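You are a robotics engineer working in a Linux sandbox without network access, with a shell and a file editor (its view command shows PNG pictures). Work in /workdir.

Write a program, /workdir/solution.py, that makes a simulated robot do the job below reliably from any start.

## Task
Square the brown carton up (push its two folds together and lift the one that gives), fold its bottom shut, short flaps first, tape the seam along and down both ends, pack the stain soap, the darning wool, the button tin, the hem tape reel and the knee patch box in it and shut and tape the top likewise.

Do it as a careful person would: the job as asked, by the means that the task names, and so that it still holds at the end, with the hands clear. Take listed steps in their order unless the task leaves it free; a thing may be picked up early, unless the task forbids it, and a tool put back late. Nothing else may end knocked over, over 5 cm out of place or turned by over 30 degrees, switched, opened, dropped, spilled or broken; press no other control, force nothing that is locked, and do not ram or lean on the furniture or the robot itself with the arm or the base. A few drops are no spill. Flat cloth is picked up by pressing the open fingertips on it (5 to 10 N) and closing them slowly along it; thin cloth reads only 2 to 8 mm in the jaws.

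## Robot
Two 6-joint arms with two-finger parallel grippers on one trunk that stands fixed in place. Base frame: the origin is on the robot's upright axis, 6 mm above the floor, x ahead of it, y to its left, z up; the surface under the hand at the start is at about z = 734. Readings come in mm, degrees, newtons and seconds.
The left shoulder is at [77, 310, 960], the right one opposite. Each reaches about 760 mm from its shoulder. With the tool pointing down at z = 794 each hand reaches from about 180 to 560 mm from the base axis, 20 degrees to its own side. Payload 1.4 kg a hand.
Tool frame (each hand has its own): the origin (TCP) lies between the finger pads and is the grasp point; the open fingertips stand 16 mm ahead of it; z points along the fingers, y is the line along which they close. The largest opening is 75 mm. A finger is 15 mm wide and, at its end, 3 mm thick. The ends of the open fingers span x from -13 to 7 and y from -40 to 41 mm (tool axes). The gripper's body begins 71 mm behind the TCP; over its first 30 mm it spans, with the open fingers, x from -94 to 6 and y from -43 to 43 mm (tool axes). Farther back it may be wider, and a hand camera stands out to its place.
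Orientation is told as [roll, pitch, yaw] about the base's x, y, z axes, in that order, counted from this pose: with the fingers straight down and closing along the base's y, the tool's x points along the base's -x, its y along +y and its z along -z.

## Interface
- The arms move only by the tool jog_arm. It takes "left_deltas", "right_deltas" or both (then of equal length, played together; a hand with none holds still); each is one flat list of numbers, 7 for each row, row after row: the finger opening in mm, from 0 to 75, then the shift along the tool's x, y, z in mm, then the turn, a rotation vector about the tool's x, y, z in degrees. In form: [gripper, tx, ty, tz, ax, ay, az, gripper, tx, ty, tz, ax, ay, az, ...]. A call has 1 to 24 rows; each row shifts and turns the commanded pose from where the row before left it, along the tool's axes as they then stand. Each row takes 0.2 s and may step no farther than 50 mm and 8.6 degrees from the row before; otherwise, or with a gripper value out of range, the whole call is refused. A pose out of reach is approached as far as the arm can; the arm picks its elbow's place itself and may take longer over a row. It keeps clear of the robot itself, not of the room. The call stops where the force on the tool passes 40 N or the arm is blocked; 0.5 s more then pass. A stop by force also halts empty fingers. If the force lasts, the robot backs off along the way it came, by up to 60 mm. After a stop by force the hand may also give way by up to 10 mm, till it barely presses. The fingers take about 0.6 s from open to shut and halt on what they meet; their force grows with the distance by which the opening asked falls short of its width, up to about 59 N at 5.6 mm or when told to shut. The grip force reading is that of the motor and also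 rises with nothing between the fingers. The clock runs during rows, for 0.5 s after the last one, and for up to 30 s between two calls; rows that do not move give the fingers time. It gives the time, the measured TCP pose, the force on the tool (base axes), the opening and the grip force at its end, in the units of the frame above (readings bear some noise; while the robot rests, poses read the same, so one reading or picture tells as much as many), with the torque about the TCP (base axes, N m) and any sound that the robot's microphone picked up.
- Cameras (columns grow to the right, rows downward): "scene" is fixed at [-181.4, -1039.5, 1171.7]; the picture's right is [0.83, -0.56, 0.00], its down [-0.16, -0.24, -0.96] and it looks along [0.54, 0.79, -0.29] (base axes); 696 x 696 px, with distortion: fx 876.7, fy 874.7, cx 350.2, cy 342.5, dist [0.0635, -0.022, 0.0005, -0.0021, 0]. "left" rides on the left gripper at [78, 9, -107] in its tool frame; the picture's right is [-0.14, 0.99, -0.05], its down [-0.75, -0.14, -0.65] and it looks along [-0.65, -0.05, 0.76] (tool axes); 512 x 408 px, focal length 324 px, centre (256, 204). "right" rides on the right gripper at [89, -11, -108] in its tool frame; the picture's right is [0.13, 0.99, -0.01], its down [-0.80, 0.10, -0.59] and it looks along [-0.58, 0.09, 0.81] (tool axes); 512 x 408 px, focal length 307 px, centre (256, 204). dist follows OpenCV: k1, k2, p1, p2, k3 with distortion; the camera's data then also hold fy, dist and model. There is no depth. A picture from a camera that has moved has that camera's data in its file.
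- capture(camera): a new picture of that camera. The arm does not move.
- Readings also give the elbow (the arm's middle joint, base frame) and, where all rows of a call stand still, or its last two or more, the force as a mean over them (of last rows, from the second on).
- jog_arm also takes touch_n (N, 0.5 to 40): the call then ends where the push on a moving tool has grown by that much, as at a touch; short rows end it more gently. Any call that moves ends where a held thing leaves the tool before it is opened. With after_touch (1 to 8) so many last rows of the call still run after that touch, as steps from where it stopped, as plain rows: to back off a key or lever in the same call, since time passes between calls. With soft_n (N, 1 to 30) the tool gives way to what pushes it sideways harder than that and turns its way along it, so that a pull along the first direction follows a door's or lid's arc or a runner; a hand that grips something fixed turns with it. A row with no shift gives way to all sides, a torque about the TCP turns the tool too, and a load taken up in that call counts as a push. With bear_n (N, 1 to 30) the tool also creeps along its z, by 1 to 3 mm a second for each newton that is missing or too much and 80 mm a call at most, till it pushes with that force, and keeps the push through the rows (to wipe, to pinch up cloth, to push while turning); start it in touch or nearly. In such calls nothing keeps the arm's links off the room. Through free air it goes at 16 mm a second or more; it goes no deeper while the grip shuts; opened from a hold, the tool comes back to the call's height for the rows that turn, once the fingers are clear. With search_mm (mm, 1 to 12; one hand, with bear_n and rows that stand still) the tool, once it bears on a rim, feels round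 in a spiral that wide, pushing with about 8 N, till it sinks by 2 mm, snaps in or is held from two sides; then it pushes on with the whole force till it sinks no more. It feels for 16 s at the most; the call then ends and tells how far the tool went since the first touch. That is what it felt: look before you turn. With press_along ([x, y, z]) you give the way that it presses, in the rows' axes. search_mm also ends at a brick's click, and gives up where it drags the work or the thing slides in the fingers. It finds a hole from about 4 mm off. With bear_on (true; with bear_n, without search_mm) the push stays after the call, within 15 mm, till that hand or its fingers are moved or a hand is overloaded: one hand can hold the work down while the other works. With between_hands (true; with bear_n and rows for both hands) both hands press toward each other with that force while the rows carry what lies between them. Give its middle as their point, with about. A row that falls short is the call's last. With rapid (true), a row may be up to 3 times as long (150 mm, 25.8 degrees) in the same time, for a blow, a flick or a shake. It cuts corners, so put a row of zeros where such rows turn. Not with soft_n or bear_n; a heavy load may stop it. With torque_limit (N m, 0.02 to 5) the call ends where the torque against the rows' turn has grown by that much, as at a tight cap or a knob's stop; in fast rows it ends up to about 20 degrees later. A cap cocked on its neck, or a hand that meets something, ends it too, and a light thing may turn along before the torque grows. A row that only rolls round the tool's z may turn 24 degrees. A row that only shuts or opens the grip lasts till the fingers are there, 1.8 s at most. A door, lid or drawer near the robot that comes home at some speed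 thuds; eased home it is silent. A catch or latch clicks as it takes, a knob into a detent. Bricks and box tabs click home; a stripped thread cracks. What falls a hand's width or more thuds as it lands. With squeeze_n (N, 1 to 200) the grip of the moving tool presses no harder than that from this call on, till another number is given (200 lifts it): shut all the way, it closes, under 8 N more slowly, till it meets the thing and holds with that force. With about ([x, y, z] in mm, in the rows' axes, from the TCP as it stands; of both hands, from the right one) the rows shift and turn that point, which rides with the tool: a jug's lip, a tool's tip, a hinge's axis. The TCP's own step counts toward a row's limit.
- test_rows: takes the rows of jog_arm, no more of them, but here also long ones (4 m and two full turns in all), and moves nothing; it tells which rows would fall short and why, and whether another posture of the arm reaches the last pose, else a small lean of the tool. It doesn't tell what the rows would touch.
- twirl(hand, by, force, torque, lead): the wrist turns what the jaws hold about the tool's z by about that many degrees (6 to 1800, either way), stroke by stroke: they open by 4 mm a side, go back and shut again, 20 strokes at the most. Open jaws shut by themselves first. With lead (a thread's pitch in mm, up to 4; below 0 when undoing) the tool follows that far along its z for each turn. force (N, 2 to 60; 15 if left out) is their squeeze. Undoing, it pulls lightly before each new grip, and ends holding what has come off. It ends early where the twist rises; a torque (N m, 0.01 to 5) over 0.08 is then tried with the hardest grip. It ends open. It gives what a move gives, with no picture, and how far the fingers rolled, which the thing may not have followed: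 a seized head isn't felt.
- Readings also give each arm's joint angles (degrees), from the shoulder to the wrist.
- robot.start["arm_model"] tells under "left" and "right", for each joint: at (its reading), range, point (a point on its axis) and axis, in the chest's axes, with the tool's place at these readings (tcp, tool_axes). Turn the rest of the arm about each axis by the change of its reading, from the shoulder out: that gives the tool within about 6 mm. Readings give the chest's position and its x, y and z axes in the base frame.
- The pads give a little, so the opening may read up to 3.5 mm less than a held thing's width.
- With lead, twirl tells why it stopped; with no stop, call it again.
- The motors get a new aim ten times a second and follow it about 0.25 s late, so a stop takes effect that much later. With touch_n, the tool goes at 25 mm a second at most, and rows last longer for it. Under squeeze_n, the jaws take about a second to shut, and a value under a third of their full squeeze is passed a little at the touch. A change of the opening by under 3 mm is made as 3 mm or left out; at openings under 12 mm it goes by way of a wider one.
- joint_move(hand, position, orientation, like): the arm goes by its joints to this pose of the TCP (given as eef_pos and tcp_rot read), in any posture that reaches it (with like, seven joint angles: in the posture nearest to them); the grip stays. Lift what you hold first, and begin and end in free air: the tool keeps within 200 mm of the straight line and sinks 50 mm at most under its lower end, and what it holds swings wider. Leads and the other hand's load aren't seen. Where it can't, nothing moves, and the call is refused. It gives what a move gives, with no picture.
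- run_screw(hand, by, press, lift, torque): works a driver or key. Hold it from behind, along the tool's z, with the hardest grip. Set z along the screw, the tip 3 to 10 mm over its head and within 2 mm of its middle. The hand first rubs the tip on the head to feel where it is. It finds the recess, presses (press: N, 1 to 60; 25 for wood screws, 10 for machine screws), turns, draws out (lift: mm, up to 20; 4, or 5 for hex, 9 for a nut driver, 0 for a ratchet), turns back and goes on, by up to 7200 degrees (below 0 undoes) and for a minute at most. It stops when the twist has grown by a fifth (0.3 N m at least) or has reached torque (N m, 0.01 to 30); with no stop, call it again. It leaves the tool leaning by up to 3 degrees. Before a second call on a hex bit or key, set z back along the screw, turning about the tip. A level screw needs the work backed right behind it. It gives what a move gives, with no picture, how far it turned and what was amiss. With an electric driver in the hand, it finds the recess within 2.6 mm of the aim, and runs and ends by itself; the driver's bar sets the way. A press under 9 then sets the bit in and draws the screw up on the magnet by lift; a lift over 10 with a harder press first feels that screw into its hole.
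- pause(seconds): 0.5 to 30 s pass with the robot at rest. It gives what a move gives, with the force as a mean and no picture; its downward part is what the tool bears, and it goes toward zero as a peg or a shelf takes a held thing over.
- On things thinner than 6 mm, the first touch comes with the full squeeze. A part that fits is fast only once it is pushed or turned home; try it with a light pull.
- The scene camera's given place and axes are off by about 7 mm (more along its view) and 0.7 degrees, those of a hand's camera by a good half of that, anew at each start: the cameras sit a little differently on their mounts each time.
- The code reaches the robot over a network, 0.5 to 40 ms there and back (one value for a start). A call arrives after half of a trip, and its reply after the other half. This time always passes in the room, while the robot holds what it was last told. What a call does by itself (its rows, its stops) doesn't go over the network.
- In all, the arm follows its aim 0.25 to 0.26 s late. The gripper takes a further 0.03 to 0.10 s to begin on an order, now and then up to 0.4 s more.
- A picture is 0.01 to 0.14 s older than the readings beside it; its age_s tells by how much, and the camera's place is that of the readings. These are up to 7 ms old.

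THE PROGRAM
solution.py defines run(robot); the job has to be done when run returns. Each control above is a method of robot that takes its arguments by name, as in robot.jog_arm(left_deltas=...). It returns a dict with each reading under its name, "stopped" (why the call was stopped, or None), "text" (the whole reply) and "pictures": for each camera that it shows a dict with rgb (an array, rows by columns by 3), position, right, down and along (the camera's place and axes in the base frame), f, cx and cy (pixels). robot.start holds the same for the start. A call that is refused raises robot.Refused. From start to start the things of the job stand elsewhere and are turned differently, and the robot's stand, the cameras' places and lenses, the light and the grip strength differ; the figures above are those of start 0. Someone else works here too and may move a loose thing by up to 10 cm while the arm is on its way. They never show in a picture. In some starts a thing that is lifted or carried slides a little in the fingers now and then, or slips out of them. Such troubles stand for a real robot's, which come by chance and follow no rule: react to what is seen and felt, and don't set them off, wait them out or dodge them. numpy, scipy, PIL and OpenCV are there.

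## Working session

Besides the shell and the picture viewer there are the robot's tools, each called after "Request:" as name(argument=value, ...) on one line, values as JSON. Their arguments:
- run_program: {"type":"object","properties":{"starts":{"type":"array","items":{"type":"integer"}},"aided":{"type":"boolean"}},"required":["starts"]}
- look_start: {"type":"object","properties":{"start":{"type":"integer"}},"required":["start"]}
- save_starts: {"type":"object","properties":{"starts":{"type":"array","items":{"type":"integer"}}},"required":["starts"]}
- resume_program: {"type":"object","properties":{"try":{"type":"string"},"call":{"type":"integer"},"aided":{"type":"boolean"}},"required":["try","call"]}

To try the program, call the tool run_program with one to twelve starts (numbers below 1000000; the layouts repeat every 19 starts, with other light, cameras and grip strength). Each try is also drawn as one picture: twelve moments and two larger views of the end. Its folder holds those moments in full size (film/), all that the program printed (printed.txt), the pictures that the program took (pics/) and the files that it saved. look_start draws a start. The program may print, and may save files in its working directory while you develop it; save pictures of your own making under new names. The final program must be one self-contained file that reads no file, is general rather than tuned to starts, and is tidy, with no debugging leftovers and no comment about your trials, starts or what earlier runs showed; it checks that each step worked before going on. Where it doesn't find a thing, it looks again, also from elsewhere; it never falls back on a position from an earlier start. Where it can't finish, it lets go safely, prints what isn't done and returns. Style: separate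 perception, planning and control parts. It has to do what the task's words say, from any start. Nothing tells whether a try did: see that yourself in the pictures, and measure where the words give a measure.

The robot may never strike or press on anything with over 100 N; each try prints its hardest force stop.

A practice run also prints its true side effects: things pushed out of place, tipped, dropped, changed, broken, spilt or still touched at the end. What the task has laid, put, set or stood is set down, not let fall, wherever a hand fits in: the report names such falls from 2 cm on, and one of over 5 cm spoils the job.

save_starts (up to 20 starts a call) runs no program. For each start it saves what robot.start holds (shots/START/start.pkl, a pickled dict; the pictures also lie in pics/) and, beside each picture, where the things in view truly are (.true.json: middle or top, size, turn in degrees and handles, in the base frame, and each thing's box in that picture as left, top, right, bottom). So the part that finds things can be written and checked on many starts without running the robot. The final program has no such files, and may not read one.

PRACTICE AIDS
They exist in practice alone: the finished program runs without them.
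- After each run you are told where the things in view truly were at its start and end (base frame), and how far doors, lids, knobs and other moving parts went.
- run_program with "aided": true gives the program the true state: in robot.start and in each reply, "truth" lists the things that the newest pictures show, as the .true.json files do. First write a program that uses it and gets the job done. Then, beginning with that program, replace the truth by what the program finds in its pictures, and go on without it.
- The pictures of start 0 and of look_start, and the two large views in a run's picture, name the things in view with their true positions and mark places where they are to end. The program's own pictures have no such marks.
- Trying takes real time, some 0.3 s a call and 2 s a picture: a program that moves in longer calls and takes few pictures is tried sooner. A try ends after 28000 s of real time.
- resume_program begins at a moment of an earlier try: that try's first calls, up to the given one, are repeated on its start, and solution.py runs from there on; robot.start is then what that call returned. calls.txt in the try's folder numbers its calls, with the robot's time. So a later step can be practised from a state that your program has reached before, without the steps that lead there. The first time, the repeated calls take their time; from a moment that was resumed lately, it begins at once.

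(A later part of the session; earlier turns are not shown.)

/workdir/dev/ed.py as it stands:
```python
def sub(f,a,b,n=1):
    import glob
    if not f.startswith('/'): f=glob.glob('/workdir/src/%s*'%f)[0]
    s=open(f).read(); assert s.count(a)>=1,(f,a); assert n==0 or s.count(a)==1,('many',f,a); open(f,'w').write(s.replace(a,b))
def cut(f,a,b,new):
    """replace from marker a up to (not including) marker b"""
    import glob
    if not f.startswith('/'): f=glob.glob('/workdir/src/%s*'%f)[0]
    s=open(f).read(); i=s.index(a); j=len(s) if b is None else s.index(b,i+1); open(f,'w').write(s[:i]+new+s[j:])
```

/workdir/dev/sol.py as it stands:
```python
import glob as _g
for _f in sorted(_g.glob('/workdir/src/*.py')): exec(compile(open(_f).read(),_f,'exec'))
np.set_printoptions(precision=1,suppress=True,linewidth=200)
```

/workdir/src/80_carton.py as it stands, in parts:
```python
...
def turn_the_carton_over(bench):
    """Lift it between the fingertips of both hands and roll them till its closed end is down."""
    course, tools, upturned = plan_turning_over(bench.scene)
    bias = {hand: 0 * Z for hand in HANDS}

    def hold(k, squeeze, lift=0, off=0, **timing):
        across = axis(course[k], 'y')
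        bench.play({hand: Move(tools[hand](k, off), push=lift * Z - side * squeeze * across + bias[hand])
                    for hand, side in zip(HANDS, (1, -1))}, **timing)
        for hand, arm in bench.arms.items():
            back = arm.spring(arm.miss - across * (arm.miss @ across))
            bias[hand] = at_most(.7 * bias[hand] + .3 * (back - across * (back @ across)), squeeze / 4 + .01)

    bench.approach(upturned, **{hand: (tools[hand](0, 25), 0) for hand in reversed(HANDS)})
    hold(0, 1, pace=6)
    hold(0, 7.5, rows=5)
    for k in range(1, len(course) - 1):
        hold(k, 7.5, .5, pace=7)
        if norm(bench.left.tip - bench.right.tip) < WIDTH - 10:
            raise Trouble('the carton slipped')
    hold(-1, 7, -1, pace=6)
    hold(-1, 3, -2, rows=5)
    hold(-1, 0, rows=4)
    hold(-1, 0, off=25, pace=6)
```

```bash
cd /workdir; cat > /tmp/e.py <<'E'
from ed import *
sub('80','''    for k in range(1, len(course) - 1):
        hold''','''    for k in range(1, last):
        hold''')
sub('80','''    bias = {hand: 0 * Z for hand in HANDS}
''','''    bias, last = {hand: 0 * Z for hand in HANDS}, len(course) - 1
''')
sub('80','hold(-1, ','hold(last, ',0)
E
dev/py /tmp/e.py; dev/py dev/lab.py 6 & dev/py dev/lab.py 9; wait; grep turn_the view/dry/9.txt | cut -c1-120
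```

```text
9 END 811 sim 1656 real 38 cpu 37 38s ['The carton is packed and sealed.']
6 END 830 sim 1668 real 39 cpu 39 39s ['The carton is packed and sealed.']
MARK 365 turn_the_carton_over sim 725 real 16
372 turn_the:218 L[455 -109 860] q[-31 59 18 -73 -63 93] R[441 -270 860] q[-21 36 15 51 73 -93]
373 turn_the:219 L[455 -109 860] q[-31 59 18 -73 -63 93] R[441 -270 860] q[-21 36 15 51 73 -93]
374 turn_the:221 L[455 -109 887] q[-31 54 20 -69 -63 93] R[441 -270 887] q[-21 33 13 56 73 -93]
375 turn_the:221 L[455 -109 915] q[-31 48 21 -65 -63 93] R[441 -270 915] q[-21 30 10 61 73 -93]
376 turn_the:221 L[455 -109 943] q[-31 44 22 -61 -63 93] R[441 -270 943] q[-21 27 7 67 73 -93]
377 turn_the:221 L[457 -106 939] q[-30 42 19 -57 -65 64] R[439 -266 939] q[-20 32 2 69 72 -65]
378 turn_the:221 L[458 -103 935] q[-29 43 14 -52 -68 34] R[436 -263 935] q[-20 37 -1 70 71 -38]
379 turn_the:221 L[459 -100 930] q[-28 46 7 -48 -70 5] R[434 -259 930] q[-21 40 -1 70 70 -11]
380 turn_the:221 L[461 -97 926] q[-26 51 0 -44 -73 -24] R[432 -256 926] q[-21 42 2 69 69 15]
381 turn_the:221 L[462 -94 922] q[-25 57 -7 -43 -75 -53] R[429 -252 922] q[-21 41 7 67 68 42]
382 turn_the:221 L[463 -92 918] q[-25 61 -11 -42 -77 -82] R[427 -248 918] q[-21 39 13 66 67 70]
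383 turn_the:221 L[463 -92 892] q[-25 65 -12 -45 -77 -82] R[427 -248 892] q[-21 43 13 61 67 70]
384 turn_the:221 L[463 -92 866] q[-25 67 -13 -39 -76 -75] R[427 -248 866] q[-21 46 14 57 67 70]
385 turn_the:221 L[463 -92 840] q[-25 66 -16 -13 -73 -54] R[427 -248 840] q[-21 51 13 53 67 70]
386 turn_the:224 L[463 -92 814] q[-26 67 -22 7 -66 -41] R[427 -248 814] q[-21 55 12 50 67 70]
387 turn_the:225 L[463 -92 814] q[-26 67 -22 7 -66 -41] R[427 -248 814] q[-21 55 12 50 67 70]
388 turn_the:226 L[463 -92 814] q[-26 67 -22 7 -66 -41] R[427 -248 814] q[-21 55 12 50 67 70]
389 turn_the:227 L[469 -67 814] q[-23 67 -22 12 -67 -36] R[421 -273 814] q[-25 58 8 59 65 61]
```

Request:
run_program(starts=[36,37,38,39,40,41,42,43], aided=true)

```text
start 36: the program ran to its end; ended at 673 s after 290 calls; force stops 3, the hardest at 40 N; side effects: none; picture: runs/072_start36/film.png
truly, at the start (base frame, mm): stain soap middle [552.0, 25.0, 752.0], turned 116.0 degrees; brown carton inside top [416.0, -274.0, 811.0], turned -82.0 degrees; darning wool middle [460.0, -3.0, 758.0], turned 54.0 degrees; button tin middle [363.0, 1.0, 752.0], turned -107.0 degrees; hem tape reel middle [461.0, 111.0, 752.0], turned 20.0 degrees; knee patch box middle [378.0, 88.0, 749.0], turned -180.0 degrees; brown carton left bottom flap middle [372.0, -245.0, 741.0], turned to 0.0 degrees (shut 90.0, open 0.0); brown carton front bottom flap middle [372.0, -280.0, 734.0], turned to 0.0 degrees (shut 90.0, open 0.0); brown carton left wall middle [456.0, -234.0, 741.0], turned to 2.0 degrees (shut 90.0, open 0.0); brown carton back bottom flap middle [392.0, -429.0, 743.0], turned to 0.0 degrees (shut 90.0, open 0.0); brown carton right bottom flap middle [401.0, -463.0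, 737.0], turned to -0.0 degrees (shut 90.0, open 0.0); brown carton back wall middle [480.0, -417.0, 743.0], turned to 178.0 degrees (shut 90.0, open 0.0); brown carton left top flap middle [540.0, -222.0, 741.0], turned to 0.0 degrees (shut 90.0, open 0.0); brown carton front top flap middle [548.0, -257.0, 734.0], turned to 0.0 degrees (shut 90.0, open 0.0); brown carton right wall middle [485.0, -452.0, 737.0], turned to 2.0 degrees (shut 90.0, open 0.0); brown carton back top flap middle [568.0, -405.0, 743.0], turned to 0.0 degrees (shut 90.0, open 0.0)
truly, at the end (base frame, mm): brown carton middle [520.0, -359.0, 734.0], turned -87.0 degrees; stain soap middle [552.0, 25.0, 752.0], turned 116.0 degrees; brown carton inside top [476.0, -362.0, 811.0], turned -87.0 degrees; darning wool middle [460.0, -3.0, 758.0], turned 54.0 degrees; button tin middle [363.0, 1.0, 752.0], turned -107.0 degrees; hem tape reel middle [461.0, 111.0, 752.0], turned 20.0 degrees; knee patch box middle [378.0, 88.0, 749.0], turned -180.0 degrees; brown carton back bottom flap middle [435.0, -412.0, 880.0], turned to -0.6 degrees (shut 90.0, open 0.0); brown carton back wall middle [523.0, -407.0, 880.0], turned to 108.6 degrees (shut 90.0, open 0.0); brown carton right bottom flap middle [444.0, -499.0, 807.0], turned to 1.0 degrees (shut 90.0, open 0.0); brown carton left bottom flap middle [430.0, -276.0, 808.0], turned to -0.0 degrees (shut 90.0, open 0.0); brown carton front bottom flap middle [432.0, -364.0, 734.0], turned to 0.5 degrees (shut 90.0, open 0.0); brown carton left wall middle [515.0, -271.0, 808.0], turned to 71.4 degrees (shut 90.0, open 0.0); brown carton right wall middle [528.0, -494.0, 807.0], turned to 71.4 degrees (shut 90.0, open 0.0); brown carton back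 top flap middle [612.0, -401.0, 880.0], turned to 0.0 degrees (shut 90.0, open 0.0); red tape gun middle [396.0, -624.0, 761.0], turned -27.0 degrees
truly, parts that move: brown carton left bottom flap turns from 90 (shut) to 0 (open) degrees: 0 at the start, 0 to 0 on the way, -0 at the end; brown carton front bottom flap turns from 90 (shut) to 0 (open) degrees: 0 at the start, -1.1 to 0.6 on the way, 0.5 at the end; brown carton left wall turns from 90 (shut) to 0 (open) degrees: 2 at the start, 2 to 128.5 on the way, 71.4 at the end; brown carton back bottom flap turns from 90 (shut) to 0 (open) degrees: 0 at the start, -0.7 to 0.5 on the way, -0.6 at the end; brown carton right bottom flap turns from 90 (shut) to 0 (open) degrees: -0 at the start, -0.1 to 4.6 on the way, 1 at the end; brown carton back wall turns from 90 (shut) to 0 (open) degrees: 178 at the start, 51.5 to 178 on the way, 108.6 at the end; brown carton left top flap turns from 90 (shut) to 0 (open) degrees: 0 at the start, 0 to 0 on the way, -0 at the end; brown carton front top flap turns from 90 (shut) to 0 (open) degrees: 0 at the start, 0 to 0 on the way, 0 at the end
134 Setback: the folds did not give.
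186 Setback: things keep moving.
198 Setback: a move was cut short (stopped in row 3 (left hand): the force on the tool passed its limit at 40 N (the readings are from after the stop); the commanded pose is now the measured one).
237 Setback: a move was cut short (stopped in row 3 (left hand): the force on the tool passed its limit at 40 N (the readings are from after the stop); the commanded pose is now the measured one).
278 Setback: a move was cut short (stopped in row 3 (left hand): the force on the tool passed its limit at 40 N (the readings are from after the stop); the commanded pose is now the measured one).
286 Not done: square the carton up, fold the bottom shut, tape the bottom, turn the carton over, pack the goods, fold the top shut, tape the top (could not open the carton).

start 37: the program ran to its end; ended at 351 s after 170 calls; force stops 0; side effects: none; picture: runs/072_start37/film.png
truly, at the start (base frame, mm): stain soap middle [422.0, 54.0, 752.0], turned -92.0 degrees; brown carton inside top [391.0, -277.0, 811.0], turned -91.0 degrees; darning wool middle [478.0, -37.0, 758.0], turned -136.0 degrees; button tin middle [393.0, -18.0, 752.0], turned 170.0 degrees; hem tape reel middle [502.0, 55.0, 752.0], turned 165.0 degrees; knee patch box middle [588.0, -9.0, 749.0], turned 116.0 degrees; brown carton left bottom flap middle [351.0, -242.0, 740.0], turned to 0.0 degrees (shut 90.0, open 0.0); brown carton front bottom flap middle [347.0, -277.0, 734.0], turned to 0.0 degrees (shut 90.0, open 0.0); brown carton left wall middle [436.0, -243.0, 740.0], turned to 2.0 degrees (shut 90.0, open 0.0); brown carton back bottom flap middle [345.0, -427.0, 743.0], turned to 0.0 degrees (shut 90.0, open 0.0); brown carton back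 wall middle [434.0, -428.0, 743.0], turned to 178.0 degrees (shut 90.0, open 0.0); brown carton left top flap middle [521.0, -244.0, 740.0], turned to 0.0 degrees (shut 90.0, open 0.0); brown carton right bottom flap middle [349.0, -462.0, 737.0], turned to -0.0 degrees (shut 90.0, open 0.0); brown carton front top flap middle [525.0, -279.0, 734.0], turned to 0.0 degrees (shut 90.0, open 0.0); brown carton right wall middle [434.0, -463.0, 737.0], turned to 2.0 degrees (shut 90.0, open 0.0); brown carton back top flap middle [523.0, -429.0, 743.0], turned to 0.0 degrees (shut 90.0, open 0.0)
truly, at the end (base frame, mm): brown carton middle [436.0, -278.0, 734.0], turned -91.0 degrees; stain soap middle [422.0, 54.0, 752.0], turned -92.0 degrees; brown carton inside top [391.0, -277.0, 811.0], turned -91.0 degrees; darning wool middle [478.0, -37.0, 758.0], turned -136.0 degrees; button tin middle [393.0, -18.0, 752.0], turned 170.0 degrees; hem tape reel middle [502.0, 55.0, 752.0], turned 165.0 degrees; knee patch box middle [588.0, -9.0, 749.0], turned 116.0 degrees; brown carton back bottom flap middle [345.0, -427.0, 743.0], turned to 0.0 degrees (shut 90.0, open 0.0); brown carton right bottom flap middle [349.0, -462.0, 737.0], turned to -0.0 degrees (shut 90.0, open 0.0); brown carton back wall middle [434.0, -428.0, 743.0], turned to 178.0 degrees (shut 90.0, open 0.0); brown carton front bottom flap middle [347.0, -277.0, 734.0], turned to 0.0 degrees (shut 90.0, open 0.0); brown carton right wall middle [434.0, -463.0, 737.0], turned to 2.0 degrees (shut 90.0, open 0.0); brown carton left bottom flap middle [351.0, -242.0, 740.0], turned to 0.0 degrees (shut 90.0, open 0.0); brown carton left wall middle [436.0, -243.0, 740.0], turned to 2.0 degrees (shut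 90.0, open 0.0); red tape gun middle [318.0, -653.0, 761.0], turned -9.0 degrees; brown carton back top flap middle [523.0, -429.0, 743.0], turned to 0.0 degrees (shut 90.0, open 0.0)
truly, parts that move: brown carton left bottom flap turns from 90 (shut) to 0 (open) degrees: 0 at the start, 0 to 0 on the way, 0 at the end; brown carton front bottom flap turns from 90 (shut) to 0 (open) degrees: 0 at the start, 0 to 0 on the way, 0 at the end; brown carton left wall turns from 90 (shut) to 0 (open) degrees: 2 at the start, 2 to 2 on the way, 2 at the end; brown carton back bottom flap turns from 90 (shut) to 0 (open) degrees: 0 at the start, 0 to 0 on the way, 0 at the end; brown carton back wall turns from 90 (shut) to 0 (open) degrees: 178 at the start, 178 to 178 on the way, 178 at the end; brown carton left top flap turns from 90 (shut) to 0 (open) degrees: 0 at the start, 0 to 0 on the way, 0 at the end; brown carton right bottom flap turns from 90 (shut) to 0 (open) degrees: -0 at the start, -0 to -0 on the way, -0 at the end; brown carton front top flap turns from 90 (shut) to 0 (open) degrees: 0 at the start, 0 to 0 on the way, 0 at the end
71 Setback: a move was cut short (out of reach).
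86 Setback: a move was cut short (out of reach).
101 Setback: a move was cut short (out of reach).
116 Setback: a move was cut short (out of reach).
131 Setback: a move was cut short (out of reach).
146 Setback: a move was cut short (out of reach).
161 Setback: a move was cut short (out of reach).
168 Not done: square the carton up, fold the bottom shut, tape the bottom, turn the carton over, pack the goods, fold the top shut, tape the top (could not open the carton).

start 38: the program ran to its end; ended at 1873 s after 879 calls; force stops 0; side effects: none; picture: runs/072_start38/film.png
truly, at the start (base frame, mm): brown carton middle [496.0, -139.0, 734.0], turned -72.0 degrees; stain soap middle [551.0, 109.0, 752.0], turned -174.0 degrees; brown carton inside top [454.0, -152.0, 811.0], turned -72.0 degrees; darning wool middle [459.0, 69.0, 758.0], turned 110.0 degrees; button tin middle [356.0, 53.0, 752.0], turned -112.0 degrees; hem tape reel middle [458.0, 171.0, 752.0], turned 121.0 degrees; knee patch box middle [358.0, 139.0, 749.0], turned -122.0 degrees; brown carton left bottom flap middle [405.0, -131.0, 741.0], turned to 0.0 degrees (shut 90.0, open 0.0); brown carton front bottom flap middle [412.0, -166.0, 734.0], turned to 0.0 degrees (shut 90.0, open 0.0); goods board middle [461.0, 110.0, 735.0], turned -85.0 degrees; brown carton left wall middle [486.0, -105.0, 741.0], turned to 2.0 degrees (shut 90.0, open 0.0); brown carton back bottom flap middle [458.0, -308.0, 743.0], turned to 0.0 degrees (shut 90.0, open 0.0); brown carton left top flap middle [567.0, -79.0, 741.0], turned to 0.0 degrees (shut 90.0, open 0.0); brown carton back wall middle [542.0, -281.0, 743.0], turned to 178.0 degrees (shut 90.0, open 0.0); brown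 carton right bottom flap middle [472.0, -341.0, 737.0], turned to -0.0 degrees (shut 90.0, open 0.0); brown carton front top flap middle [581.0, -111.0, 734.0], turned to 0.0 degrees (shut 90.0, open 0.0)
truly, at the end (base frame, mm): brown carton middle [493.0, -113.0, 785.0], turned -2.0 degrees; brown carton left top flap middle [421.0, -186.0, 831.0], turned to 90.3 degrees (shut 90.0, open 0.0); brown carton back top flap middle [496.0, -229.0, 835.0], turned to 90.3 degrees (shut 90.0, open 0.0); brown carton left wall middle [382.0, -187.0, 785.0], turned to 87.5 degrees (shut 90.0, open 0.0); brown carton back wall middle [495.0, -267.0, 785.0], turned to 92.5 degrees (shut 90.0, open 0.0); brown carton front top flap middle [492.0, -151.0, 835.0], turned to 90.3 degrees (shut 90.0, open 0.0); goods board middle [461.0, 110.0, 735.0], turned -85.0 degrees; red tape gun middle [504.0, -559.0, 761.0], turned -6.0 degrees; brown carton back bottom flap middle [496.0, -229.0, 734.0], turned to 90.0 degrees (shut 90.0, open 0.0)
truly, parts that move: brown carton left bottom flap turns from 90 (shut) to 0 (open) degrees: 0 at the start, 0 to 152.1 on the way, 89.7 at the end; brown carton front bottom flap turns from 90 (shut) to 0 (open) degrees: 0 at the start, -2.7 to 90.4 on the way, 90 at the end; brown carton left wall turns from 90 (shut) to 0 (open) degrees: 2 at the start, 2 to 135 on the way, 87.5 at the end; brown carton back bottom flap turns from 90 (shut) to 0 (open) degrees: 0 at the start, -13.5 to 90.4 on the way, 90 at the end; brown carton left top flap turns from 90 (shut) to 0 (open) degrees: 0 at the start, -1.5 to 150.2 on the way, 90.3 at the end; brown carton back wall turns from 90 (shut) to 0 (open) degrees: 178 at the start, 45 to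 178 on the way, 92.5 at the end; brown carton right bottom flap turns from 90 (shut) to 0 (open) degrees: -0 at the start, -0 to 151.6 on the way, 89.7 at the end; brown carton front top flap turns from 90 (shut) to 0 (open) degrees: 0 at the start, -1.1 to 90.3 on the way, 90.3 at the end
488 Setback: the darning wool may have moved.
494 Setback: the fingers did not get round the darning wool.
508 Setback: the darning wool may have moved.
677 Setback: the fingers missed the flap.
877 The carton is packed and sealed.

start 39: the program ran to its end; ended at 1726 s after 814 calls; force stops 0; side effects: none; picture: runs/072_start39/film.png
truly, at the start (base frame, mm): brown carton middle [449.0, -174.0, 743.0], turned -117.0 degrees; stain soap middle [466.0, 32.0, 761.0], turned -96.0 degrees; brown carton inside top [409.0, -153.0, 820.0], turned -117.0 degrees; darning wool middle [561.0, 55.0, 767.0], turned 8.0 degrees; button tin middle [335.0, 49.0, 761.0], turned 97.0 degrees; hem tape reel middle [454.0, 135.0, 761.0], turned -34.0 degrees; knee patch box middle [373.0, 132.0, 758.0], turned -39.0 degrees; brown carton back bottom flap middle [302.0, -267.0, 752.0], turned to 0.0 degrees (shut 90.0, open 0.0); brown carton front bottom flap middle [370.0, -133.0, 743.0], turned to 0.0 degrees (shut 90.0, open 0.0); brown carton back wall middle [381.0, -307.0, 752.0], turned to 178.0 degrees (shut 90.0, open 0.0); brown carton right bottom flap middle [290.0, -300.0, 746.0], turned to -0.0 degrees (shut 90.0, open 0.0); brown carton left bottom flap middle [389.0, -104.0, 750.0], turned to 0.0 degrees (shut 90.0, open 0.0); brown carton left wall middle [465.0, -142.0, 750.0], turned to 2.0 degrees (shut 90.0, open 0.0); goods board middle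 [457.0, 82.0, 744.0], turned -94.0 degrees; brown carton back top flap middle [460.0, -348.0, 752.0], turned to 0.0 degrees (shut 90.0, open 0.0); brown carton front top flap middle [528.0, -214.0, 743.0], turned to 0.0 degrees (shut 90.0, open 0.0)
truly, at the end (base frame, mm): brown carton middle [487.0, -109.0, 794.0], turned -4.0 degrees; brown carton left top flap middle [410.0, -180.0, 840.0], turned to 91.1 degrees (shut 90.0, open 0.0); brown carton back top flap middle [483.0, -224.0, 844.0], turned to 90.3 degrees (shut 90.0, open 0.0); brown carton back wall middle [481.0, -263.0, 794.0], turned to 91.8 degrees (shut 90.0, open 0.0); brown carton left wall middle [372.0, -179.0, 794.0], turned to 88.2 degrees (shut 90.0, open 0.0); red tape gun middle [406.0, -601.0, 770.0], turned 0.0 degrees; brown carton front top flap middle [484.0, -147.0, 844.0], turned to 90.3 degrees (shut 90.0, open 0.0)
truly, parts that move: brown carton back bottom flap turns from 90 (shut) to 0 (open) degrees: 0 at the start, -14.4 to 90.4 on the way, 90 at the end; brown carton front bottom flap turns from 90 (shut) to 0 (open) degrees: 0 at the start, -1.8 to 90.4 on the way, 90 at the end; brown carton back wall turns from 90 (shut) to 0 (open) degrees: 178 at the start, 45 to 178 on the way, 91.8 at the end; brown carton right bottom flap turns from 90 (shut) to 0 (open) degrees: -0 at the start, -0 to 151.9 on the way, 89.7 at the end; brown carton left bottom flap turns from 90 (shut) to 0 (open) degrees: 0 at the start, -1.1 to 153.8 on the way, 89.7 at the end; brown carton left wall turns from 90 (shut) to 0 (open) degrees: 2 at the start, 2 to 135 on the way, 88.2 at the end; brown carton back top flap turns from 90 (shut) to 0 (open) degrees: 0 at the start, -2.6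 to 90.4 on the way, 90.3 at the end; brown carton front top flap turns from 90 (shut) to 0 (open) degrees: 0 at the start, -1.5 to 90.4 on the way, 90.3 at the end
812 The carton is packed and sealed.

start 40: the program ran to its end; ended at 1786 s after 823 calls; force stops 0; side effects: none; picture: runs/072_start40/film.png
truly, at the start (base frame, mm): stain soap middle [464.0, 35.0, 761.0], turned -59.0 degrees; brown carton inside top [449.0, -172.0, 819.0], turned -104.0 degrees; darning wool middle [369.0, 96.0, 767.0], turned -112.0 degrees; button tin middle [374.0, 11.0, 760.0], turned 32.0 degrees; hem tape reel middle [453.0, 136.0, 761.0], turned 9.0 degrees; knee patch box middle [564.0, 79.0, 758.0], turned -171.0 degrees; brown carton back bottom flap middle [370.0, -307.0, 751.0], turned to 0.0 degrees (shut 90.0, open 0.0); brown carton right bottom flap middle [366.0, -342.0, 745.0], turned to -0.0 degrees (shut 90.0, open 0.0); brown carton front bottom flap middle [406.0, -162.0, 742.0], turned to 0.0 degrees (shut 90.0, open 0.0); brown carton left bottom flap middle [418.0, -128.0, 749.0], turned to 0.0 degrees (shut 90.0, open 0.0); brown carton back wall middle [457.0, -328.0, 751.0], turned to 178.0 degrees (shut 90.0, open 0.0); brown carton right wall middle [448.0, -362.0, 745.0], turned to 2.0 degrees (shut 90.0, open 0.0); brown carton left wall middle [500.0, -148.0, 749.0], turned to 2.0 degrees (shut 90.0, open 0.0); brown carton back top flap middle [543.0, -349.0, 751.0], turned to 0.0 degrees (shut 90.0, open 0.0); brown carton right top flap middle [531.0, -382.0, 745.0], turned to -0.0 degrees (shut 90.0, open 0.0); brown carton front top flap middle [578.0, -203.0, 742.0], turned to 0.0 degrees (shut 90.0, open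 0.0)
truly, at the end (base frame, mm): brown carton middle [489.0, -122.0, 793.0], turned -2.0 degrees; brown carton left top flap middle [416.0, -195.0, 840.0], turned to 90.1 degrees (shut 90.0, open 0.0); brown carton back top flap middle [492.0, -238.0, 843.0], turned to 90.3 degrees (shut 90.0, open 0.0); brown carton left wall middle [378.0, -196.0, 793.0], turned to 87.4 degrees (shut 90.0, open 0.0); brown carton back wall middle [491.0, -276.0, 793.0], turned to 92.6 degrees (shut 90.0, open 0.0); brown carton front top flap middle [488.0, -160.0, 843.0], turned to 90.3 degrees (shut 90.0, open 0.0); red tape gun middle [436.0, -601.0, 770.0], turned 0.0 degrees; brown carton right top flap middle [564.0, -203.0, 840.0], turned to 90.0 degrees (shut 90.0, open 0.0); brown carton back bottom flap middle [492.0, -238.0, 742.0], turned to 90.0 degrees (shut 90.0, open 0.0); goods board middle [472.0, 77.0, 744.0], turned -76.0 degrees
truly, parts that move: brown carton back bottom flap turns from 90 (shut) to 0 (open) degrees: 0 at the start, -16.3 to 90.4 on the way, 90 at the end; brown carton right bottom flap turns from 90 (shut) to 0 (open) degrees: -0 at the start, -0 to 151.5 on the way, 89.7 at the end; brown carton front bottom flap turns from 90 (shut) to 0 (open) degrees: 0 at the start, -4.2 to 90.4 on the way, 90 at the end; brown carton left bottom flap turns from 90 (shut) to 0 (open) degrees: 0 at the start, 0 to 151.6 on the way, 89.7 at the end; brown carton back wall turns from 90 (shut) to 0 (open) degrees: 178 at the start, 45 to 178 on the way, 92.6 at the end; brown carton right wall turns from 90 (shut) to 0 (open) degrees: 2 at the start, 2 to 135 on the way, 87.4 at the end; brown carton left wall turns from 90 (shut) to 0 (open) degrees: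 2 at the start, 2 to 135 on the way, 87.4 at the end; brown carton back top flap turns from 90 (shut) to 0 (open) degrees: 0 at the start, -1.9 to 90.3 on the way, 90.3 at the end
511 Setback: a move was cut short (stopped in row 1 (right hand): the arm was blocked (forearm on something outside); the commanded pose is now the measured one).
821 The carton is packed and sealed.

start 41: the program ran to its end; ended at 989 s after 460 calls; force stops 0; side effects: none; picture: runs/072_start41/film.png
truly, at the start (base frame, mm): stain soap middle [578.0, 30.0, 768.0], turned 43.0 degrees; brown carton inside top [375.0, -216.0, 827.0], turned -99.0 degrees; darning wool middle [480.0, -8.0, 774.0], turned 47.0 degrees; button tin middle [387.0, -15.0, 768.0], turned -169.0 degrees; hem tape reel middle [507.0, 75.0, 768.0], turned 131.0 degrees; knee patch box middle [390.0, 68.0, 765.0], turned -131.0 degrees; brown carton front bottom flap middle [332.0, -209.0, 750.0], turned to 0.0 degrees (shut 90.0, open 0.0); brown carton left bottom flap middle [341.0, -175.0, 757.0], turned to 0.0 degrees (shut 90.0, open 0.0); brown carton left wall middle [425.0, -188.0, 757.0], turned to 2.0 degrees (shut 90.0, open 0.0); brown carton back bottom flap middle [307.0, -356.0, 759.0], turned to 0.0 degrees (shut 90.0, open 0.0); brown carton back wall middle [395.0, -371.0, 759.0], turned to 178.0 degrees (shut 90.0, open 0.0); brown carton right bottom flap middle [305.0, -392.0, 753.0], turned to -0.0 degrees (shut 90.0, open 0.0); brown carton left top flap middle [509.0, -202.0, 757.0], turned to 0.0 degrees (shut 90.0, open 0.0); brown carton front top flap middle [507.0, -237.0, 750.0], turned to 0.0 degrees (shut 90.0, open 0.0); brown carton right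 wall middle [389.0, -406.0, 753.0], turned to 2.0 degrees (shut 90.0, open 0.0); brown carton back top flap middle [483.0, -385.0, 759.0], turned to 0.0 degrees (shut 90.0, open 0.0)
truly, at the end (base frame, mm): brown carton middle [513.0, -131.0, 875.0], turned 167.0 degrees; stain soap middle [578.0, 30.0, 768.0], turned 43.0 degrees; brown carton inside top [496.0, -206.0, 919.0], turned 167.0 degrees; darning wool middle [479.0, -6.0, 774.0], turned 47.0 degrees; button tin middle [387.0, -15.0, 768.0], turned -169.0 degrees; hem tape reel middle [507.0, 75.0, 768.0], turned 131.0 degrees; knee patch box middle [390.0, 68.0, 765.0], turned -131.0 degrees; brown carton right bottom flap middle [421.0, -190.0, 921.0], turned to 90.5 degrees (shut 90.0, open 0.0); brown carton back bottom flap middle [481.0, -242.0, 925.0], turned to 90.3 degrees (shut 90.0, open 0.0); brown carton back wall middle [472.0, -279.0, 875.0], turned to 92.5 degrees (shut 90.0, open 0.0); brown carton right wall middle [384.0, -180.0, 875.0], turned to 87.5 degrees (shut 90.0, open 0.0); brown carton front bottom flap middle [505.0, -168.0, 925.0], turned to 90.4 degrees (shut 90.0, open 0.0); brown carton back top flap middle [473.0, -279.0, 786.0], turned to 0.9 degrees (shut 90.0, open 0.0); brown carton right top flap middle [384.0, -180.0, 790.0], turned to 0.0 degrees (shut 90.0, open 0.0); red tape gun middle [374.0, -639.0, 777.0], turned 1.0 degrees; brown carton left wall middle [602.0, -230.0, 875.0], turned to 87.5 degrees (shut 90.0, open 0.0)
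truly, parts that move: brown carton front bottom flap turns from 90 (shut) to 0 (open) degrees: 0 at the start, -4.9 to 90.4 on the way, 90.4 at the end; brown carton left bottom flap turns from 90 (shut) to 0 (open) degrees: 0 at the start, -0.5 to 151 on the way, 90.4 at the end; brown carton left wall turns from 90 (shut) to 0 (open) degrees: 2 at the start, 2 to 135 on the way, 87.5 at the end; brown carton back bottom flap turns from 90 (shut) to 0 (open) degrees: 0 at the start, -19.6 to 90.4 on the way, 90.3 at the end; brown carton back wall turns from 90 (shut) to 0 (open) degrees: 178 at the start, 45 to 178 on the way, 92.5 at the end; brown carton right bottom flap turns from 90 (shut) to 0 (open) degrees: -0 at the start, -0.1 to 150.3 on the way, 90.5 at the end; brown carton left top flap turns from 90 (shut) to 0 (open) degrees: 0 at the start, 0 to 0 on the way, 0 at the end; brown carton front top flap turns from 90 (shut) to 0 (open) degrees: 0 at the start, -0.5 to 2.6 on the way, 0.7 at the end
333 Setback: the left arm cannot reach.
393 Setback: the left arm cannot reach.
453 Setback: the left arm cannot reach.
457 Not done: tape the bottom, turn the carton over, pack the goods, fold the top shut, tape the top (the tape does not hold).

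start 42: the program ran to its end; ended at 1838 s after 868 calls; force stops 1, the hardest at 40 N; side effects: none; picture: runs/072_start42/film.png
truly, at the start (base frame, mm): brown carton middle [520.0, -47.0, 736.0], turned -99.0 degrees; stain soap middle [547.0, 156.0, 754.0], turned -47.0 degrees; brown carton inside top [476.0, -40.0, 813.0], turned -99.0 degrees; darning wool middle [445.0, 144.0, 760.0], turned 94.0 degrees; button tin middle [357.0, 157.0, 754.0], turned 121.0 degrees; hem tape reel middle [463.0, 224.0, 754.0], turned -5.0 degrees; knee patch box middle [381.0, 236.0, 751.0], turned -175.0 degrees; brown carton front bottom flap middle [433.0, -33.0, 736.0], turned to 0.0 degrees (shut 90.0, open 0.0); brown carton back bottom flap middle [409.0, -181.0, 745.0], turned to 0.0 degrees (shut 90.0, open 0.0); brown carton left bottom flap middle [442.0, 1.0, 743.0], turned to 0.0 degrees (shut 90.0, open 0.0); brown carton right bottom flap middle [407.0, -216.0, 739.0], turned to -0.0 degrees (shut 90.0, open 0.0); brown carton left wall middle [526.0, -12.0, 743.0], turned to 2.0 degrees (shut 90.0, open 0.0); brown carton back wall middle [496.0, -195.0, 745.0], turned to 178.0 degrees (shut 90.0, open 0.0); brown carton right wall middle [490.0, -230.0, 739.0], turned to 2.0 degrees (shut 90.0, open 0.0); goods board middle [451.0, 185.0, 737.0], turned -96.0 degrees; brown carton left top flap middle [610.0, -26.0, 743.0], turned to 0.0 degrees (shut 90.0, open 0.0)
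truly, at the end (base frame, mm): brown carton middle [496.0, -126.0, 787.0], turned -2.0 degrees; brown carton left top flap middle [421.0, -200.0, 833.0], turned to 90.5 degrees (shut 90.0, open 0.0); brown carton back top flap middle [495.0, -242.0, 837.0], turned to 90.3 degrees (shut 90.0, open 0.0); brown carton left wall middle [383.0, -200.0, 787.0], turned to 89.0 degrees (shut 90.0, open 0.0); brown carton back wall middle [494.0, -280.0, 787.0], turned to 91.0 degrees (shut 90.0, open 0.0); brown carton front top flap middle [495.0, -164.0, 837.0], turned to 90.3 degrees (shut 90.0, open 0.0); goods board middle [451.0, 185.0, 737.0], turned -96.0 degrees; brown carton back bottom flap middle [495.0, -242.0, 736.0], turned to 90.0 degrees (shut 90.0, open 0.0); red tape gun middle [562.0, -464.0, 763.0], turned 33.0 degrees
truly, parts that move: brown carton front bottom flap turns from 90 (shut) to 0 (open) degrees: 0 at the start, -3.2 to 90.4 on the way, 90 at the end; brown carton back bottom flap turns from 90 (shut) to 0 (open) degrees: 0 at the start, -10.7 to 90.4 on the way, 90 at the end; brown carton left bottom flap turns from 90 (shut) to 0 (open) degrees: 0 at the start, 0 to 150.8 on the way, 89.7 at the end; brown carton right bottom flap turns from 90 (shut) to 0 (open) degrees: -0 at the start, -0.1 to 148.5 on the way, 89.7 at the end; brown carton left wall turns from 90 (shut) to 0 (open) degrees: 2 at the start, 2 to 135 on the way, 89 at the end; brown carton back wall turns from 90 (shut) to 0 (open) degrees: 178 at the start, 45 to 178 on the way, 91 at the end; brown carton right wall turns from 90 (shut) to 0 (open) degrees: 2 at the start, 2 to 135 on the way, 89 at the end; brown carton left top flap turns from 90 (shut) to 0 (open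) degrees: 0 at the start, 0 to 148.5 on the way, 90.5 at the end
76 Setback: a move was cut short (stopped in row 4 (right hand): the force on the tool passed its limit at 40 N (the readings are from after the stop); the commanded pose is now the measured one).
866 The carton is packed and sealed.

start 43: the program ran to its end; ended at 2002 s after 946 calls; force stops 0; side effects: none; picture: runs/072_start43/film.png
truly, at the start (base frame, mm): brown carton middle [468.0, -118.0, 733.0], turned -97.0 degrees; stain soap middle [377.0, 186.0, 751.0], turned 97.0 degrees; brown carton inside top [424.0, -112.0, 810.0], turned -97.0 degrees; darning wool middle [451.0, 122.0, 757.0], turned -119.0 degrees; button tin middle [349.0, 96.0, 751.0], turned 165.0 degrees; hem tape reel middle [455.0, 202.0, 751.0], turned -130.0 degrees; knee patch box middle [558.0, 150.0, 748.0], turned 85.0 degrees; brown carton back bottom flap middle [361.0, -255.0, 742.0], turned to 0.0 degrees (shut 90.0, open 0.0); brown carton front bottom flap middle [380.0, -107.0, 733.0], turned to 0.0 degrees (shut 90.0, open 0.0); brown carton left bottom flap middle [389.0, -72.0, 740.0], turned to 0.0 degrees (shut 90.0, open 0.0); brown carton right bottom flap middle [360.0, -291.0, 736.0], turned to -0.0 degrees (shut 90.0, open 0.0); brown carton back wall middle [449.0, -267.0, 742.0], turned to 178.0 degrees (shut 90.0, open 0.0); brown carton left wall middle [473.0, -83.0, 740.0], turned to 2.0 degrees (shut 90.0, open 0.0); brown carton right wall middle [444.0, -302.0, 736.0], turned to 2.0 degrees (shut 90.0, open 0.0); brown carton back top flap middle [537.0, -278.0, 742.0], turned to 0.0 degrees (shut 90.0, open 0.0); brown carton front top flap middle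 [556.0, -130.0, 733.0], turned to 0.0 degrees (shut 90.0, open 0.0)
truly, at the end (base frame, mm): brown carton middle [492.0, -122.0, 784.0], turned -1.0 degrees; brown carton left top flap middle [419.0, -196.0, 831.0], turned to 90.0 degrees (shut 90.0, open 0.0); brown carton back top flap middle [495.0, -238.0, 834.0], turned to 90.3 degrees (shut 90.0, open 0.0); brown carton left wall middle [381.0, -197.0, 784.0], turned to 87.5 degrees (shut 90.0, open 0.0); brown carton back wall middle [495.0, -276.0, 784.0], turned to 92.5 degrees (shut 90.0, open 0.0); brown carton front top flap middle [491.0, -161.0, 834.0], turned to 90.3 degrees (shut 90.0, open 0.0); red tape gun middle [503.0, -507.0, 760.0], turned 11.0 degrees; goods board middle [458.0, 139.0, 734.0], turned -90.0 degrees; brown carton right top flap middle [567.0, -202.0, 831.0], turned to 90.0 degrees (shut 90.0, open 0.0); brown carton back bottom flap middle [495.0, -238.0, 733.0], turned to 90.0 degrees (shut 90.0, open 0.0)
truly, parts that move: brown carton back bottom flap turns from 90 (shut) to 0 (open) degrees: 0 at the start, -10.7 to 90.4 on the way, 90 at the end; brown carton front bottom flap turns from 90 (shut) to 0 (open) degrees: 0 at the start, -1.7 to 90.4 on the way, 90 at the end; brown carton left bottom flap turns from 90 (shut) to 0 (open) degrees: 0 at the start, 0 to 151.6 on the way, 89.7 at the end; brown carton right bottom flap turns from 90 (shut) to 0 (open) degrees: -0 at the start, -0.1 to 149.5 on the way, 89.7 at the end; brown carton back wall turns from 90 (shut) to 0 (open) degrees: 178 at the start, 45 to 178 on the way, 92.5 at the end; brown carton left wall turns from 90 (shut) to 0 (open) degrees: 2 at the start, 2 to 135 on the way, 87.5 at the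 end; brown carton right wall turns from 90 (shut) to 0 (open) degrees: 2 at the start, 2 to 135 on the way, 87.5 at the end; brown carton back top flap turns from 90 (shut) to 0 (open) degrees: 0 at the start, -3.3 to 90.3 on the way, 90.3 at the end
944 The carton is packed and sealed.
```

```bash
cd /workdir; dev/seg 072 37 58 74 | cut -c1-190; echo; dev/seg 072 41 328 336 | cut -c1-150; dev/sum 072 41 240 | head -5; echo; dev/sum 072 36;  dev/seg 072 36 122 136 | cut -c1-190
```

```text
59 go:44 R[506 -91 929] m[0 -2 2] F[1 0 0] g75
61 go:44 R[396 -336 985] m[0 0 1] F[0 0 0] g75
cal {'left': array([ 0.2,  0.1, -0.2,  1. , -0.6, -1.3, -4.9, -5.1,  5.3,  0.1, -0. ,  0.1, -0.6,  0.2,  0.2]), 'right': array([-0.3,  0.4, -0.5, -1.3,  0.9, -0.1, -0.9, 
62 == find_thing [313 -654 758] y-7 (1.8s) 
      true [318 -653 761] y-9
62 == find_thing [418 54 748] y-2 (1.9s) 
      true [422 54 752] y-2
62 == find_thing [474 -37 753] y-46 (1.9s) 
      true [478 -37 758] y-46
62 == find_thing [389 -17 748] y-12 (0.5s) 
      true [393 -18 752] y-12
62 == find_thing [498 55 748] y-11 (0.5s) 
      true [502 55 752] y-12
62 == find_thing [582 -9 744] y-64 (1.4s) 
      true [588 -9 749] y-64
62 == find_scene 729.4 C[430 -353 736] y-91 t90 sq2 u[0 0 0 0] ['[494 6 730] y-12', '[313 -654 758] y-7', '[418 54 748] y-2', '[474 -37 753] y-46', '[389 -17 748] y-12', 
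      true 732.0 C[435 -353 738] y-91 t90 sq2 u[0 0 0 0] ['[318 -653 761] y-9', '[498 6 735] y-12', '[422 54 752] y-2', '[478 -37 758] y-46', '[393 -18 752] y170', '[502 
MARK 62 step sim 118 real 168
MARK 62 open_the_carton sim 118 real 168
64 go:44 C[435 -353 738] y-91 t90 sq2 u[0 0 0 0] R[328 -521 775] m[0 2 2] F[0 0 0] g70
66 go:44 L[281 -296 757] m[3 1 1] F[1 0 -1] g0
68 == still_there True (0.1s) 
      true True
  # 69 ["left hand out of reach, approached as far as the arm can: row 6 (row 6: the arm would meet the robot's body; short by 7.0 mm and 1.0 degrees)"]
71 lift_the:29 L[289 -286 730] m[0 0 0] F[0 0 0] g0 R[327 -550 733] m[0 0 0] F[0 0 -1] g70
!! Setback: a move was cut short (out of reach).
72 back_off:65 L[284 -252 780] m[-3 0 0] F[-1 1 1] g0
73 back_off:65 R[325 -536 804] m[2 -1 2] F[0 0 0] g70

328 lay_down:25 R[307 -626 793] m[6 -5 1] F[1 1 7] g22 held[8 1 -3]
329 lay_down:27 R[319 -645 770] m[-7 14 -11] F[1 2 5] g22 held[10 1 -2]
330 lay_down:29 R[319 -647 767] m[-7 16 -8] F[0 1 -4] g22 held[10 3 -2]
331 lay_down:35 R[318 -645 770] m[-6 14 -3] F[-1 2 1] g22 held[8 2 -2]
332 lay_down:37 R[313 -634 768] m[0 3 -1] F[1 0 0] g55
333 lay_down:38 R[310 -633 838] m[2 2 1] F[0 1 1] g55
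!! Setback: the left arm cannot reach.
334 go:44 L[345 9 1088] m[2 0 1] F[1 0 0] g74
336 go:44 R[340 -284 1076] m[-3 -3 -8] F[2 -1 -3] g75
== 072_start41
240 breakL > C[488 -209 869] y168 sq88 u[89 26 89 25]
257 foldL > C[488 -204 871] y167 sq88 u[88 54 90 52]
283 tape held:None held:None {# 326 ['heard: snap']} {the left arm cannot reach.} > C[489 -203 870] y167 sq88 u[90 89 90 90]
337 tape moved? > C[491 -204 868] y167 sq88 u[90 89 90 90] held:None {# 386 ['heard: snap']} {the left arm cannot reach.} > C[491 -204 869] y167 sq88 u[90 89 90 90]

== 072_start36
64 open > C[474 -323 733] y-93 t90 sq2 u[0 0 0 0] off[-5 -4 -6]
89 open > C[483 -317 757] y-96 t89 sq21 u[0 0 0 0]
120 open {the folds did not give.} > C[505 -333 802] y-82 t89 sq71 u[0 -1 0 0]
144 open moved? > C[507 -348 799] y-82 t89 sq64 u[0 -1 0 -1] moved? > C[508 -357 797] y-82 t89 sq61 u[0 -2 1 -1] moved? > C[508 -375 796] y-82 t89 sq56 u[0 -2 1 -1] moved? > C[510 -374 794] y-83 t89 sq55 u[0 -2 1 -1] {things keep moving.} > C[510 -374 794] y-83 t89 sq56 u[0 -2 1 -1]
188 open {fter the stop); the commanded pose is now the measured one']} {# 197 ['stops so far: 1, the hardest at 40 N']} {# 198 ['stops so far: 1, the hardest at 40 N']} {fter the stop); the commanded pose is now the measured one).} {# 199 ['stops so far: 1, the hardest at 40 N']} {# 200 ['stops so far: 1, the hardest at 40 N']} {# 201 ['stops so far: 1, the hardest at 40 N']} {# 203 ['stops so far: 1, the hardest at 40 N']} {# 204 ['stops so far: 1, the hardest at 40 N']} > C[515 -364 801] y-83 t89 sq69 u[0 -3 1 -1]
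205 open {# 206 ['stops so far: 1, the hardest at 40 N']} {# 207 ['stops so far: 1, the hardest at 40 N']} {# 208 ['stops so far: 1, the hardest at 40 N']} moved? {# 211 ['stops so far: 1, the hardest at 40 N']} {# 213 ['stops so far: 1, the hardest at 40 N']} {# 214 ['stops so far: 1, the hardest at 40 N']} > C[514 -378 799] y-83 t89 sq62 u[1 -2 1 -1] {# 216 ['stops so far: 1, the hardest at 40 N']} {# 217 ['stops so far: 1, the hardest at 40 N']} {# 218 ['stops so far: 1, the hardest at 40 N']} {# 219 ['stops so far: 1, the hardest at 40 N']} moved? {# 222 ['stops so far: 1, the hardest at 40 N']} {# 223 ['stops so far: 1, the hardest at 40 N']} {# 225 ['stops so far: 1, the hardest at 40 N']} {# 226 ['stops so far: 1, the hardest at 40 N']} > C[515 -376 797] y-83 t89 sq61 u[1 -3 1 -2] {# 228 ['stops so far: 1, the hardest at 40 N']} {# 229 ['stops so far: 1, the hardest at 40 N']} {# 230 ['stops so far: 1, the hardest at 40 N']} {# 231 ['stops so far: 1, the hardest at 40 N']} {# 232 ['stops so far: 1, the hardest at 40 N']} {# 233 ['stops so far: 1, the hardest at 40 N']} {# 234 ['stops so far: 1, the hardest at 40 N']} {fter the stop); the commanded pose is now the measured one']} {# 236 ['stops so far: 2, the hardest at 40 N']} {# 237 ['stops so far: 2, the hardest at 40 N']} {fter the stop); the commanded pose is now the measured one).} {# 238 ['stops so far: 2, the hardest at 40 N']} {# 239 ['stops so far: 2, the hardest at 40 N']} {# 240 ['stops so far: 2, the hardest at 40 N']} {# 241 ['stops so far: 2, the hardest at 40 N']} {# 243 ['stops so far: 2, the hardest at 40 N']} {# 244 ['stops so far: 2, the hardest at 40 N']} > C[517 -365 802] y-84 t89 sq71 u[1 -3 1 -2]
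245 open {# 246 ['stops so far: 2, the hardest at 40 N']} {# 247 ['stops so far: 2, the hardest at 40 N']} {# 248 ['stops so far: 2, the hardest at 40 N']} {# 249 ['stops so far: 2, the hardest at 40 N']} moved? {# 252 ['stops so far: 2, the hardest at 40 N']} {# 254 ['stops so far: 2, the hardest at 40 N']} {# 255 ['stops so far: 2, the hardest at 40 N']} > C[516 -384 799] y-85 t89 sq61 u[1 -2 1 -1] {# 257 ['stops so far: 2, the hardest at 40 N']} {# 258 ['stops so far: 2, the hardest at 40 N']} {# 259 ['stops so far: 2, the hardest at 40 N']} {# 260 ['stops so far: 2, the hardest at 40 N']} moved? {# 263 ['stops so far: 2, the hardest at 40 N']} {# 264 ['stops so far: 2, the hardest at 40 N']} {# 266 ['stops so far: 2, the hardest at 40 N']} {# 267 ['stops so far: 2, the hardest at 40 N']} > C[517 -382 797] y-86 t89 sq61 u[1 -3 1 -2] {# 269 ['stops so far: 2, the hardest at 40 N']} {# 270 ['stops so far: 2, the hardest at 40 N']} {# 271 ['stops so far: 2, the hardest at 40 N']} {# 272 ['stops so far: 2, the hardest at 40 N']} {# 273 ['stops so far: 2, the hardest at 40 N']} {# 274 ['stops so far: 2, the hardest at 40 N']} {# 275 ['stops so far: 2, the hardest at 40 N']} {fter the stop); the commanded pose is now the measured one']} {# 277 ['stops so far: 3, the hardest at 40 N']} {# 278 ['stops so far: 3, the hardest at 40 N']} {fter the stop); the commanded pose is now the measured one).} {# 279 ['stops so far: 3, the hardest at 40 N']} {# 280 ['stops so far: 3, the hardest at 40 N']} {# 281 ['stops so far: 3, the hardest at 40 N']} {# 282 ['stops so far: 3, the hardest at 40 N']} {# 284 ['stops so far: 3, the hardest at 40 N']} {# 285 ['stops so far: 3, the hardest at 40 N']} > C[519 -385 802] y-87 t89 sq71 u[1 -3 1 -2] {fold the top shut, tape the top (could not open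 the carton).} {# 287 ['stops so far: 3, the hardest at 40 N']} {# 288 ['stops so far: 3, the hardest at 40 N']} {# 289 ['stops so far: 3, the hardest at 40 N']} {# 290 ['stops so far: 3, the hardest at 40 N']} {END 290 sim 673 real 730 cpu 48}
122 go:44 R[466 -484 810] m[0 -1 0] F[0 0 1] g45
123 go:44 L[505 -119 753] m[0 -1 4] F[-1 1 2] g0
125 == still_there True (0.2s) 
      true False
126 push_the:64 C[487 -313 761] y-96 t90 sq19 u[1 -1 0 0] L[501 -116 735] m[4 -4 -9] F[3 -2 -6] g0 R[467 -462 786] m[1 0 2] F[0 0 0] g45
127 push_the:65 C[489 -303 760] y-97 t90 sq18 u[1 -1 0 0] L[501 -117 736] m[2 -18 -9] F[2 -6 -6] g0 R[465 -440 785] m[4 -7 3] F[1 0 3] g45
128 push_the:71 C[489 -299 767] y-97 t90 sq25 u[1 -1 0 0] L[500 -118 736] m[3 -17 -10] F[3 -9 -7] g0 R[466 -432 800] m[5 -9 2] F[1 3 3] g45
129 push_the:71 C[490 -294 776] y-97 t90 sq32 u[1 -1 0 0] L[499 -118 735] m[4 -17 -8] F[4 -13 -7] g0 R[468 -422 818] m[4 -10 0] F[1 5 2] g46
130 push_the:71 C[509 -307 797] y-96 t91 sq54 u[1 -1 0 1] L[514 -148 736] m[-15 -1 -9] F[2 -9 -3] g0 R[488 -417 857] m[-4 -2 -8] F[0 4 -2] g46
131 push_the:71 C[512 -304 802] y-95 t90 sq61 u[1 -1 0 1] L[514 -151 737] m[-18 -8 -10] F[1 -9 -3] g0 R[495 -406 867] m[-3 1 -1] F[0 4 -3] g46
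132 push_the:71 C[510 -300 810] y-92 t90 sq75 u[1 -1 0 1] L[506 -164 736] m[-12 -6 -9] F[4 -12 -7] g0 R[497 -388 881] m[1 -1 -4] F[0 3 -3] g46
133 push_the:71 C[510 -292 812] y-92 t90 sq85 u[1 -1 0 1] L[503 -169 735] m[-12 -11 -8] F[7 -16 -9] g0 R[499 -369 885] m[2 0 -3] F[0 3 -5] g46
134 push_the:71 C[502 -294 822] y-87 t90 sq128 u[1 -1 0 1] L[491 -215 772] m[-1 30 -45] F[5 -10 -4] g0 R[495 -334 875] m[6 -10 6] F[0 0 -2] g45
!! Setback: the folds did not give.
135 back_off:61 C[503 -294 820] y-88 t90 sq128 u[1 -1 0 1] L[493 -212 771] m[-2 -3 1] F[2 -3 -2] g0
136 back_off:65 C[498 -290 803] y-84 t90 sq117 u[1 -1 0 1] L[468 -170 807] m[0 -1 0] F[0 0 0] g0
```

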